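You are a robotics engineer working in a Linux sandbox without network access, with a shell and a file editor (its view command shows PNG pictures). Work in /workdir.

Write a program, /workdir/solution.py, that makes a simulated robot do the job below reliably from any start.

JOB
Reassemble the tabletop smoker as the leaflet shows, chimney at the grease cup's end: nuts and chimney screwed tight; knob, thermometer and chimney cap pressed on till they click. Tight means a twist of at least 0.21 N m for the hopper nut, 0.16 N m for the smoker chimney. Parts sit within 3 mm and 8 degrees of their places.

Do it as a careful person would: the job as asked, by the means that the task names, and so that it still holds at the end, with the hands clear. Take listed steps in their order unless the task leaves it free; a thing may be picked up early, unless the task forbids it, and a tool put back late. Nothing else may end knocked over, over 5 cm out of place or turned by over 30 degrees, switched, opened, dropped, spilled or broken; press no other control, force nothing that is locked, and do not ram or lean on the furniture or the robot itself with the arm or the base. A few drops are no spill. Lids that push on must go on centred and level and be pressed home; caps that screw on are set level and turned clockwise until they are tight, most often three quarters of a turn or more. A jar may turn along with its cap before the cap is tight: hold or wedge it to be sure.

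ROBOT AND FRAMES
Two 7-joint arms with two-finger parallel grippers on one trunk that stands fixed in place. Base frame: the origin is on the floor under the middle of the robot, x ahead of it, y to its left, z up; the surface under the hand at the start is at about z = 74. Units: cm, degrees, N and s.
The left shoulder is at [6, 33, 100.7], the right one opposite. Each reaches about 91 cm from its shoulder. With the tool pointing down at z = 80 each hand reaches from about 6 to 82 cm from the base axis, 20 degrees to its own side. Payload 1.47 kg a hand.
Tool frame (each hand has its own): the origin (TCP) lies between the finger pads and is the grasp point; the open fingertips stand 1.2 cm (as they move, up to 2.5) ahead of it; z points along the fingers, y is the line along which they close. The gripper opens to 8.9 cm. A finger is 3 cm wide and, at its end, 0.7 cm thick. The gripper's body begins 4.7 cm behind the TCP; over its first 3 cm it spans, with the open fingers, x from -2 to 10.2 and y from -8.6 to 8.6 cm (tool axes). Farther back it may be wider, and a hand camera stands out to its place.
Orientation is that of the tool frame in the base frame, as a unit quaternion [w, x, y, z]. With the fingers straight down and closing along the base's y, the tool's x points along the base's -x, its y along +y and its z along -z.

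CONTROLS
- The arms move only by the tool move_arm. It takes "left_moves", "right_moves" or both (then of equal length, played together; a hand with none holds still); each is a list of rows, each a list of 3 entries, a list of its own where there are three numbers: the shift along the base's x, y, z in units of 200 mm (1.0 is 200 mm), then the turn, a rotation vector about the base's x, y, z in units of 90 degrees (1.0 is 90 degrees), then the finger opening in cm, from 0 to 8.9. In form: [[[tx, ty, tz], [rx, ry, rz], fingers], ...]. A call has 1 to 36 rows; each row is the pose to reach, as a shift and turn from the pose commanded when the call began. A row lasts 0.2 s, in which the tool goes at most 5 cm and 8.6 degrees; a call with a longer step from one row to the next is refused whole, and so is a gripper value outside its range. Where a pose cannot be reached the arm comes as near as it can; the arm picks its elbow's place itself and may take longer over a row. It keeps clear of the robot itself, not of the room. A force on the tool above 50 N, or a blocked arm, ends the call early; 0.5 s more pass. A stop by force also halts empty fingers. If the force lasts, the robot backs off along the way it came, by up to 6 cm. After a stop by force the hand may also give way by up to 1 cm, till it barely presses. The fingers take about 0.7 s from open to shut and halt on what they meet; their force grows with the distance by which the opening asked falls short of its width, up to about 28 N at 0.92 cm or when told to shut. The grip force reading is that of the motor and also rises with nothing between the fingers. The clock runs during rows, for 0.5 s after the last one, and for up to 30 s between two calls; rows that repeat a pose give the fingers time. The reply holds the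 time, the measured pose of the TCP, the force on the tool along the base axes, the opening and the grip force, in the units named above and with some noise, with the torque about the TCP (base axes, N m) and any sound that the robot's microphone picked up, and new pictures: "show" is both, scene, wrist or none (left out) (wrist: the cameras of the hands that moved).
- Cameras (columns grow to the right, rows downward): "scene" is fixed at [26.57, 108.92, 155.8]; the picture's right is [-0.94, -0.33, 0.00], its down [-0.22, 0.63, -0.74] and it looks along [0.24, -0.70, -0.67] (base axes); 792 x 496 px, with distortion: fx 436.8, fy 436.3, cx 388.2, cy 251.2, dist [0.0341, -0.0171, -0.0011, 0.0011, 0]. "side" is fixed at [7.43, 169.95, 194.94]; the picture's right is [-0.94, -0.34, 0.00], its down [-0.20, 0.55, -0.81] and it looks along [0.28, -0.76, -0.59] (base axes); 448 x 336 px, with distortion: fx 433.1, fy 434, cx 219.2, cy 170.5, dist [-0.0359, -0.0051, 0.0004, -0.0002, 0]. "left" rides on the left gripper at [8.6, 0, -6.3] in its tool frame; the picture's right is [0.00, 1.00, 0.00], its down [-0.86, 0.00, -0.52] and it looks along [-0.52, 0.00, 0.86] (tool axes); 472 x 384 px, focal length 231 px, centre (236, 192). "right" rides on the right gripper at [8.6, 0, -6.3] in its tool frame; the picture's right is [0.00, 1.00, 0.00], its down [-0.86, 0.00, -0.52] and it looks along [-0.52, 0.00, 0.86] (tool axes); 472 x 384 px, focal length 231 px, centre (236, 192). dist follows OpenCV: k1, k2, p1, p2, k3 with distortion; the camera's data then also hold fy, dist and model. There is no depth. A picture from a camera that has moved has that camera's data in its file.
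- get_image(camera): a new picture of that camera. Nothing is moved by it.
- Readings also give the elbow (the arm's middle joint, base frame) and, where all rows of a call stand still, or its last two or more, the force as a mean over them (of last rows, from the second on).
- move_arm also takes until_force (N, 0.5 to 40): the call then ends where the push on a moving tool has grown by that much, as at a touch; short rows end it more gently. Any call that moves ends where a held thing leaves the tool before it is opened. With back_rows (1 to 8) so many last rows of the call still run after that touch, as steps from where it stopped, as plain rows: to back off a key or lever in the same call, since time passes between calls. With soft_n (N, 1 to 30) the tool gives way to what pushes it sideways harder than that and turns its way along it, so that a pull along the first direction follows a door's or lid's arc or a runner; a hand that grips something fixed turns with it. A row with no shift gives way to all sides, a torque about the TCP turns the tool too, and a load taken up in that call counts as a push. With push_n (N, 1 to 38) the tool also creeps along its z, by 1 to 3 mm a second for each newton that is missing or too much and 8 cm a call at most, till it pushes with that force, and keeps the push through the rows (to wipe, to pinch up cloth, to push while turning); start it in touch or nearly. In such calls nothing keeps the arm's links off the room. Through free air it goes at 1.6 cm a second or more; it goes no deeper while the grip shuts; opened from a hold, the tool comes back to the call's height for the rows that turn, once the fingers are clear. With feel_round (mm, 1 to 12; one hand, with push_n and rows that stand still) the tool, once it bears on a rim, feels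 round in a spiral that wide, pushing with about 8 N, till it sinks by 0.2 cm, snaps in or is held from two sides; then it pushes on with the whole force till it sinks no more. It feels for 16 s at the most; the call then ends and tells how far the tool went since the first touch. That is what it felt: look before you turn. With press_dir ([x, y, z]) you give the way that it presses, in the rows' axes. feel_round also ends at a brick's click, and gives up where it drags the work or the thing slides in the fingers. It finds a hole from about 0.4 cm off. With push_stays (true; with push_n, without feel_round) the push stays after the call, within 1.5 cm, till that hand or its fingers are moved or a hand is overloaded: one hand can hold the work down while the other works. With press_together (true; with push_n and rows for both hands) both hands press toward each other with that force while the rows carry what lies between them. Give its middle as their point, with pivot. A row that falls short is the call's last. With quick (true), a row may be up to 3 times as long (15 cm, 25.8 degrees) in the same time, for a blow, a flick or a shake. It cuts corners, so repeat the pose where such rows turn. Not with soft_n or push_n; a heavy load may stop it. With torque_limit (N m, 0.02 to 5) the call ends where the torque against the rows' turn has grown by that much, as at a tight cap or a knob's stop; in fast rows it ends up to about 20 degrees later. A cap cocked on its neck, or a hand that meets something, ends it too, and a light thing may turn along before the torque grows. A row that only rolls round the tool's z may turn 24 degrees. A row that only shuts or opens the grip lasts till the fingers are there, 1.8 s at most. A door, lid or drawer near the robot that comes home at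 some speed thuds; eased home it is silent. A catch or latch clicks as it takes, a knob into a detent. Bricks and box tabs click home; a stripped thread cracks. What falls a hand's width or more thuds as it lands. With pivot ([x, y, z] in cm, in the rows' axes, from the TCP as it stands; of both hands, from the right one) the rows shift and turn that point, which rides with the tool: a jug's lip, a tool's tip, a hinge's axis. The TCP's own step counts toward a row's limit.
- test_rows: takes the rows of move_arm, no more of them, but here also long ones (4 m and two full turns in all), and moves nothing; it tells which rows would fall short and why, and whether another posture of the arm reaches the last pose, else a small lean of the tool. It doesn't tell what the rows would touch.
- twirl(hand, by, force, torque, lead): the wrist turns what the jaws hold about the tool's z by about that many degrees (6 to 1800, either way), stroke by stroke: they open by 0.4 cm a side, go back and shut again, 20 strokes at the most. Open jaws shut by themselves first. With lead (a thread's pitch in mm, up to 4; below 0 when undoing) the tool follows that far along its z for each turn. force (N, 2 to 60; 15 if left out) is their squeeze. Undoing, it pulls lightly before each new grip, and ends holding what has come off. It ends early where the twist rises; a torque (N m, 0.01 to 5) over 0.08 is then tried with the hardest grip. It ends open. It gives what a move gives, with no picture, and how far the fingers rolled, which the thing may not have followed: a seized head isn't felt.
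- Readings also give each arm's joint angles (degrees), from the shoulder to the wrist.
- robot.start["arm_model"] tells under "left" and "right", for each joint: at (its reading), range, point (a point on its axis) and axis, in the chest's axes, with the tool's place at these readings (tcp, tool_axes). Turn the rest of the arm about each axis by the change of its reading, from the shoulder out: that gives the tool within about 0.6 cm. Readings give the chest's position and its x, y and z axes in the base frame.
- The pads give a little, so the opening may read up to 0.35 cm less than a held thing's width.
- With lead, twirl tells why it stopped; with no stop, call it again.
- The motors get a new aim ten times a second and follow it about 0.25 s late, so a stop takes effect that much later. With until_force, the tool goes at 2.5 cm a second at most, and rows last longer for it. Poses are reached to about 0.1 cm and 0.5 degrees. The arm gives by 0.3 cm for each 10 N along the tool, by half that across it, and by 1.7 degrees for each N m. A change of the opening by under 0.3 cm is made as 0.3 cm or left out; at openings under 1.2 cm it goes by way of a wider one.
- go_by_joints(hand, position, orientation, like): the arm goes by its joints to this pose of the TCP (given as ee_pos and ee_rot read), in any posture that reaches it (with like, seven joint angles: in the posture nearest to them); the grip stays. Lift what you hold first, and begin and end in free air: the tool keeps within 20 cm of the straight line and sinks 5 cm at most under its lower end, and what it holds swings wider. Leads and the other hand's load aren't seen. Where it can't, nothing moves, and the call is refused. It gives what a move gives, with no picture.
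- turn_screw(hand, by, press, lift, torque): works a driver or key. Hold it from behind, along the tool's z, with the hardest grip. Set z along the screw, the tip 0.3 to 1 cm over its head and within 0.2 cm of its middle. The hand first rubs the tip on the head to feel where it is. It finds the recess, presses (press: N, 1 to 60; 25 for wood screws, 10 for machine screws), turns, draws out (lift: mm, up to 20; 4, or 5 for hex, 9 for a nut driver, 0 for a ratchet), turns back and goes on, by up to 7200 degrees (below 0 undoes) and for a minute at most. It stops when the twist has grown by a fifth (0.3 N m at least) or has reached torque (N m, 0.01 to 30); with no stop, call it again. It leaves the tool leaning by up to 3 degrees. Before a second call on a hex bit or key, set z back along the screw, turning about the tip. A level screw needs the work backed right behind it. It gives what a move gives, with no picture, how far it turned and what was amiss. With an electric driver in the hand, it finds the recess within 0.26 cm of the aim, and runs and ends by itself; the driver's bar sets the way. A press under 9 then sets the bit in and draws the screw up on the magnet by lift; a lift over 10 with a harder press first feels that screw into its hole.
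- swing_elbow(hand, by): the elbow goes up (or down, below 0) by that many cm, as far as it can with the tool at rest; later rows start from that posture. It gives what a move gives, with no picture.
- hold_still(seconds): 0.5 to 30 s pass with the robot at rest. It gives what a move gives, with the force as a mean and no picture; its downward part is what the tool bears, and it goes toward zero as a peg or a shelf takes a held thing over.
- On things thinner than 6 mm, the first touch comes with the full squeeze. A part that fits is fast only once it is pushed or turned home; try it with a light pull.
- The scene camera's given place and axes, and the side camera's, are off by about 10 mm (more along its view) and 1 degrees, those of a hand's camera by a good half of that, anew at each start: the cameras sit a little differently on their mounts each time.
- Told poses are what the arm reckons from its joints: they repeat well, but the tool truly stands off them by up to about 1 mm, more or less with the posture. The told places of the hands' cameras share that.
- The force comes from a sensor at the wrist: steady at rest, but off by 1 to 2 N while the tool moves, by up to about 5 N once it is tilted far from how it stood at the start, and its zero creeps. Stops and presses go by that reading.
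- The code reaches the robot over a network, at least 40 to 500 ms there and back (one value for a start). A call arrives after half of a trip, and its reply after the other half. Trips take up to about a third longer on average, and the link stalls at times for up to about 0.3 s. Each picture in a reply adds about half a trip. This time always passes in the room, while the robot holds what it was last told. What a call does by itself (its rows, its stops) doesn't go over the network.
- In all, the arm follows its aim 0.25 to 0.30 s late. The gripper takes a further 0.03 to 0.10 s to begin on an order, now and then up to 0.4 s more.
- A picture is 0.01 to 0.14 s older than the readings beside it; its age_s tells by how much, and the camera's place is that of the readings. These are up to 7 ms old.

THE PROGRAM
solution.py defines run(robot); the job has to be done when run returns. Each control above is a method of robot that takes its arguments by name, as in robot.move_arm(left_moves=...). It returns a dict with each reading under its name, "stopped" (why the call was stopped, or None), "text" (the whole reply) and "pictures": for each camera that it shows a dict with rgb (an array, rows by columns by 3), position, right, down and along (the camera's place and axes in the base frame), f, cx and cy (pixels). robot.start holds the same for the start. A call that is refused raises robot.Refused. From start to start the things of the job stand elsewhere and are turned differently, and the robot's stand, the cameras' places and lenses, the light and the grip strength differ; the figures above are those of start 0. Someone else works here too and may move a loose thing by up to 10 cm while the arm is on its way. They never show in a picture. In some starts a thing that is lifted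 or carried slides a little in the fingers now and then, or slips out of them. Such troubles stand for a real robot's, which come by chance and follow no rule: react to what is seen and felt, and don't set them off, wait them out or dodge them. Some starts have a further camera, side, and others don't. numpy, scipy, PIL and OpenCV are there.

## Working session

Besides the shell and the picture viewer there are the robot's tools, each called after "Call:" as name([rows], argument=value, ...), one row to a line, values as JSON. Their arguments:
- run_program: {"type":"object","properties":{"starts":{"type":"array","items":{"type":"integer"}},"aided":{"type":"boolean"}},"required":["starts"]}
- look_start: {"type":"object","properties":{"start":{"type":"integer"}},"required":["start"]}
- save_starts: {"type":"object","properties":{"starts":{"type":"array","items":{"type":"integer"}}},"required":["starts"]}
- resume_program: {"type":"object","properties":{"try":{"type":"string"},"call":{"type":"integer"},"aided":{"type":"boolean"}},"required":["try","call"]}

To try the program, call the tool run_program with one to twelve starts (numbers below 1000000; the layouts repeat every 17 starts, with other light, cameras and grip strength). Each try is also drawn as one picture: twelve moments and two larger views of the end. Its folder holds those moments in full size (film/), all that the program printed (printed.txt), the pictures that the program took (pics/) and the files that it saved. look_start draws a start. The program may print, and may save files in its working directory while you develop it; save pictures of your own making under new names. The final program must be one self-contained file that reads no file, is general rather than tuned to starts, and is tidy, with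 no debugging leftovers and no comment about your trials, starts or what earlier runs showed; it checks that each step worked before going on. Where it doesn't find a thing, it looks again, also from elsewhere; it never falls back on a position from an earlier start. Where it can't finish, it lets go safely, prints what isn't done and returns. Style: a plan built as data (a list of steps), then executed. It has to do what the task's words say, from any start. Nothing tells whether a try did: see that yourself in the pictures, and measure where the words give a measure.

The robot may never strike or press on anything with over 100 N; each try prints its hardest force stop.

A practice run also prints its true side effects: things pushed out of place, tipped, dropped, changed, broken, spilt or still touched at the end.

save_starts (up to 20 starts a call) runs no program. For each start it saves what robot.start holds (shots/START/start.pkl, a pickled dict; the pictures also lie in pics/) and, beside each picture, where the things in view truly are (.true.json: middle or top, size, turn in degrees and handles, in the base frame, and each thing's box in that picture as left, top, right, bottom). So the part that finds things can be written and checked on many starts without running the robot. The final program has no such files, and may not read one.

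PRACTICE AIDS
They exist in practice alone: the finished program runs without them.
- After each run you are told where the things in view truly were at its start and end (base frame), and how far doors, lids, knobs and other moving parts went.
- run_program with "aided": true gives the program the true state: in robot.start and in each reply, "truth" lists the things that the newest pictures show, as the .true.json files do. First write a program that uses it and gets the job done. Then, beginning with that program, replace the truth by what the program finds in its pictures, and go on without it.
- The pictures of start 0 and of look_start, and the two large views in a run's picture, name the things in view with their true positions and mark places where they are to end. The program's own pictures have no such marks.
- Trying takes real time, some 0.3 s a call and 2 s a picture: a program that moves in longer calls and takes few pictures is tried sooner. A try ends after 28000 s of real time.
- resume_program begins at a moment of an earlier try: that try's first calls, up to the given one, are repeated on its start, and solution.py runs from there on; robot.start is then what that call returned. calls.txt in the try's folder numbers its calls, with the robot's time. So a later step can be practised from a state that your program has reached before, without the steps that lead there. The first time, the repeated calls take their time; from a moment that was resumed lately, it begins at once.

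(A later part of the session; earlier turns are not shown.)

View /workdir/v/ends.png

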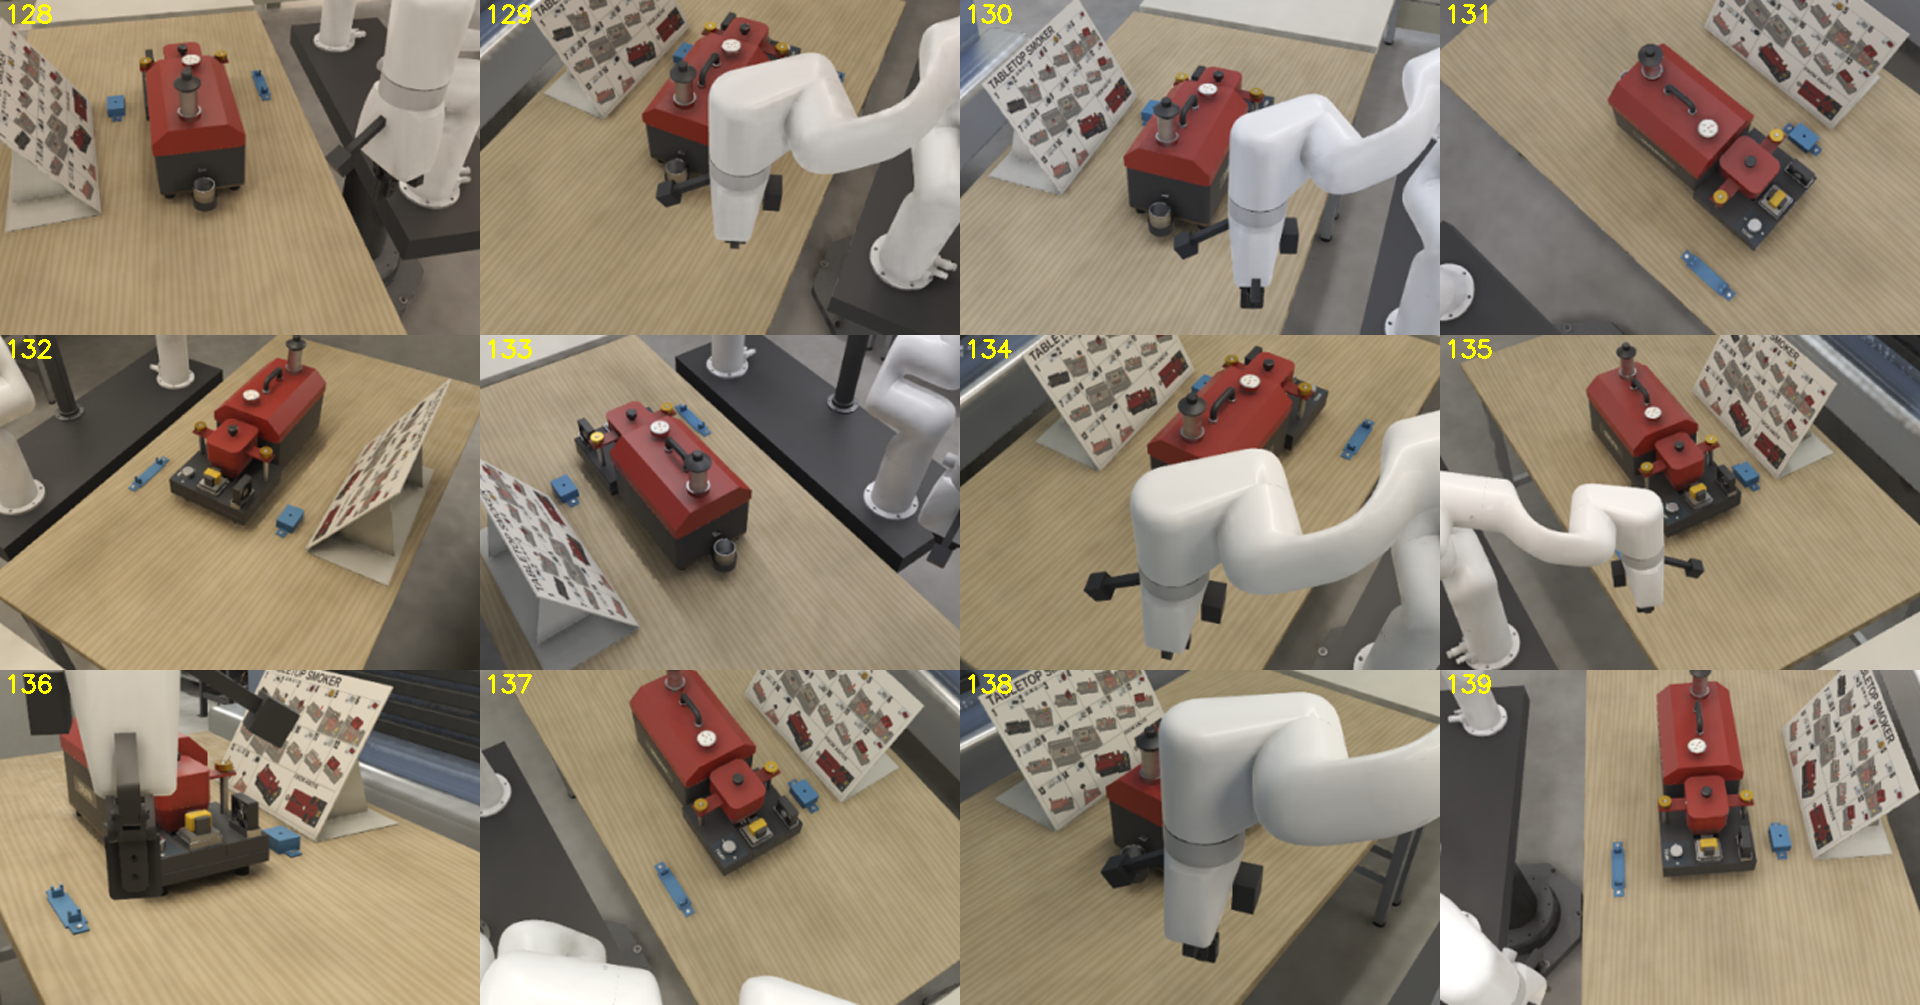

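View /workdir/v/m2.png

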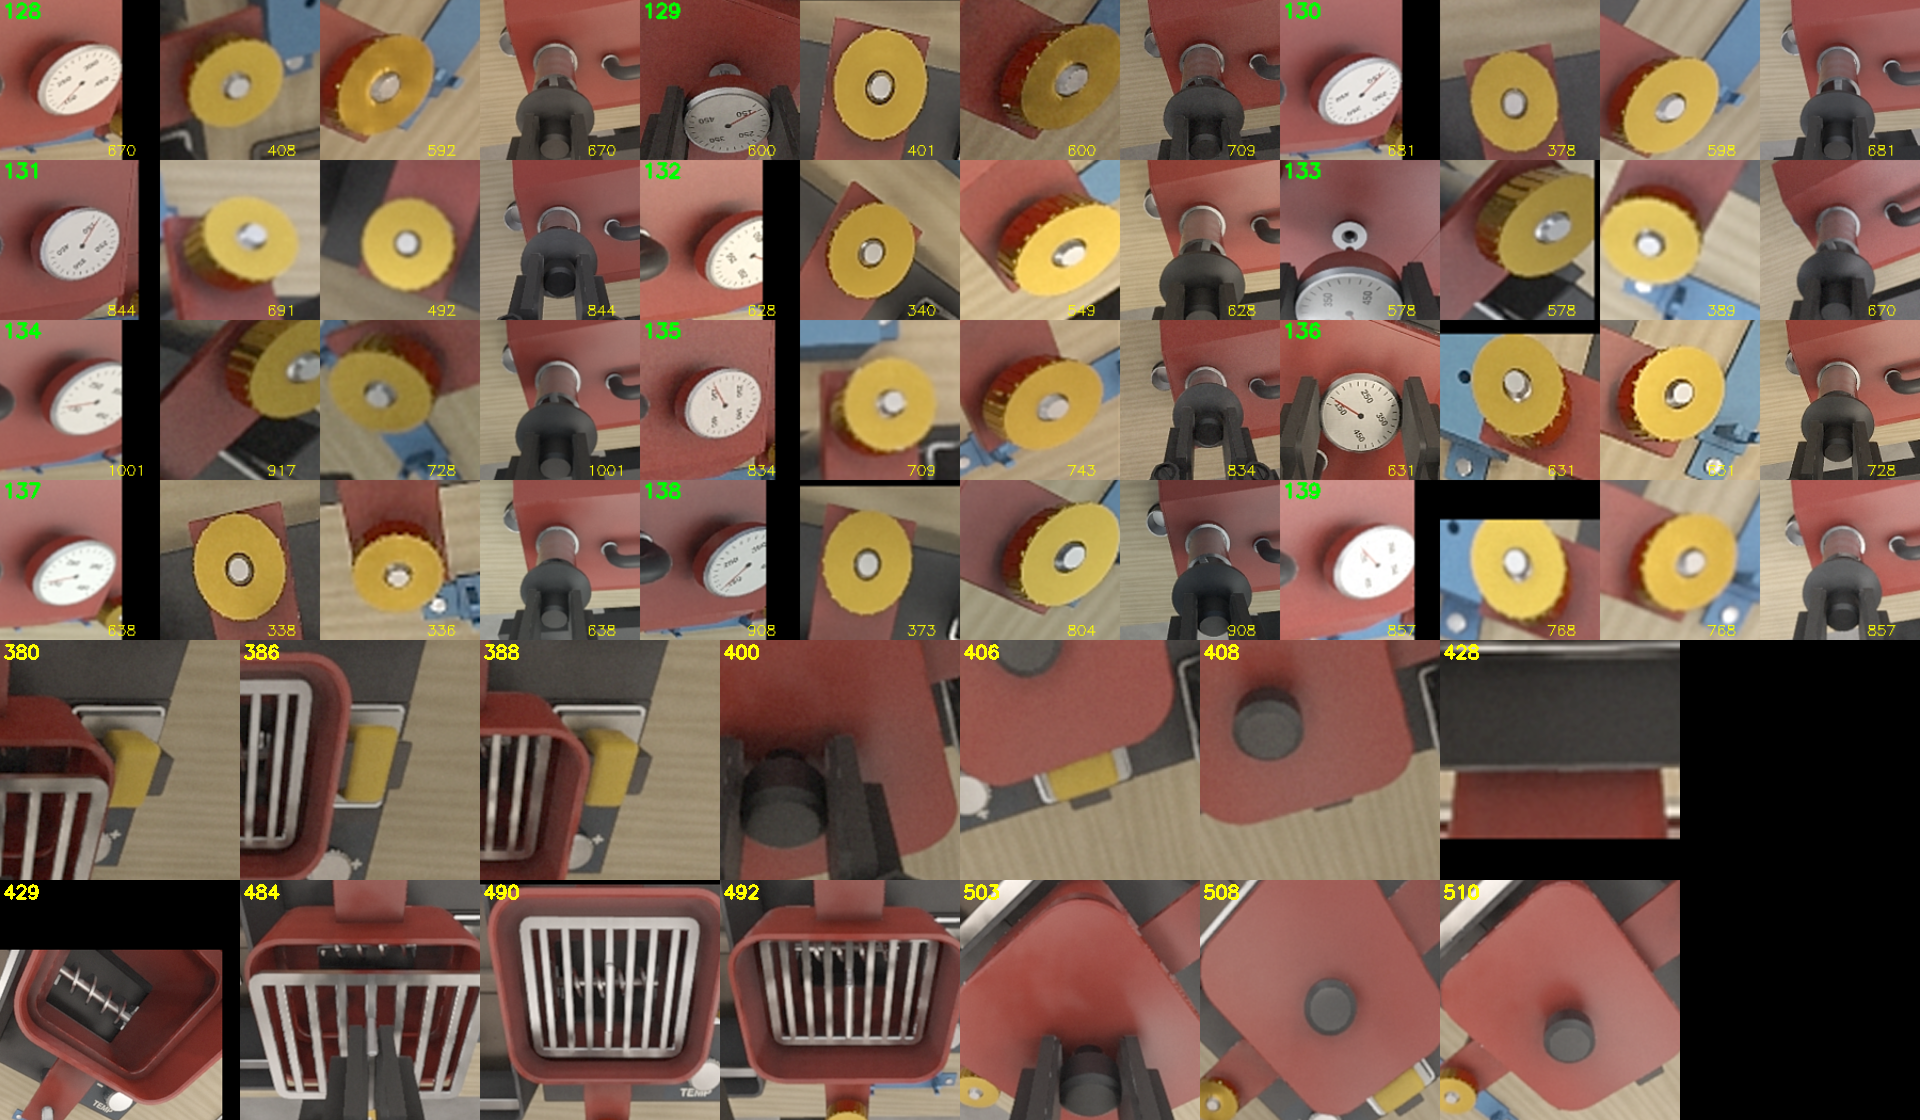

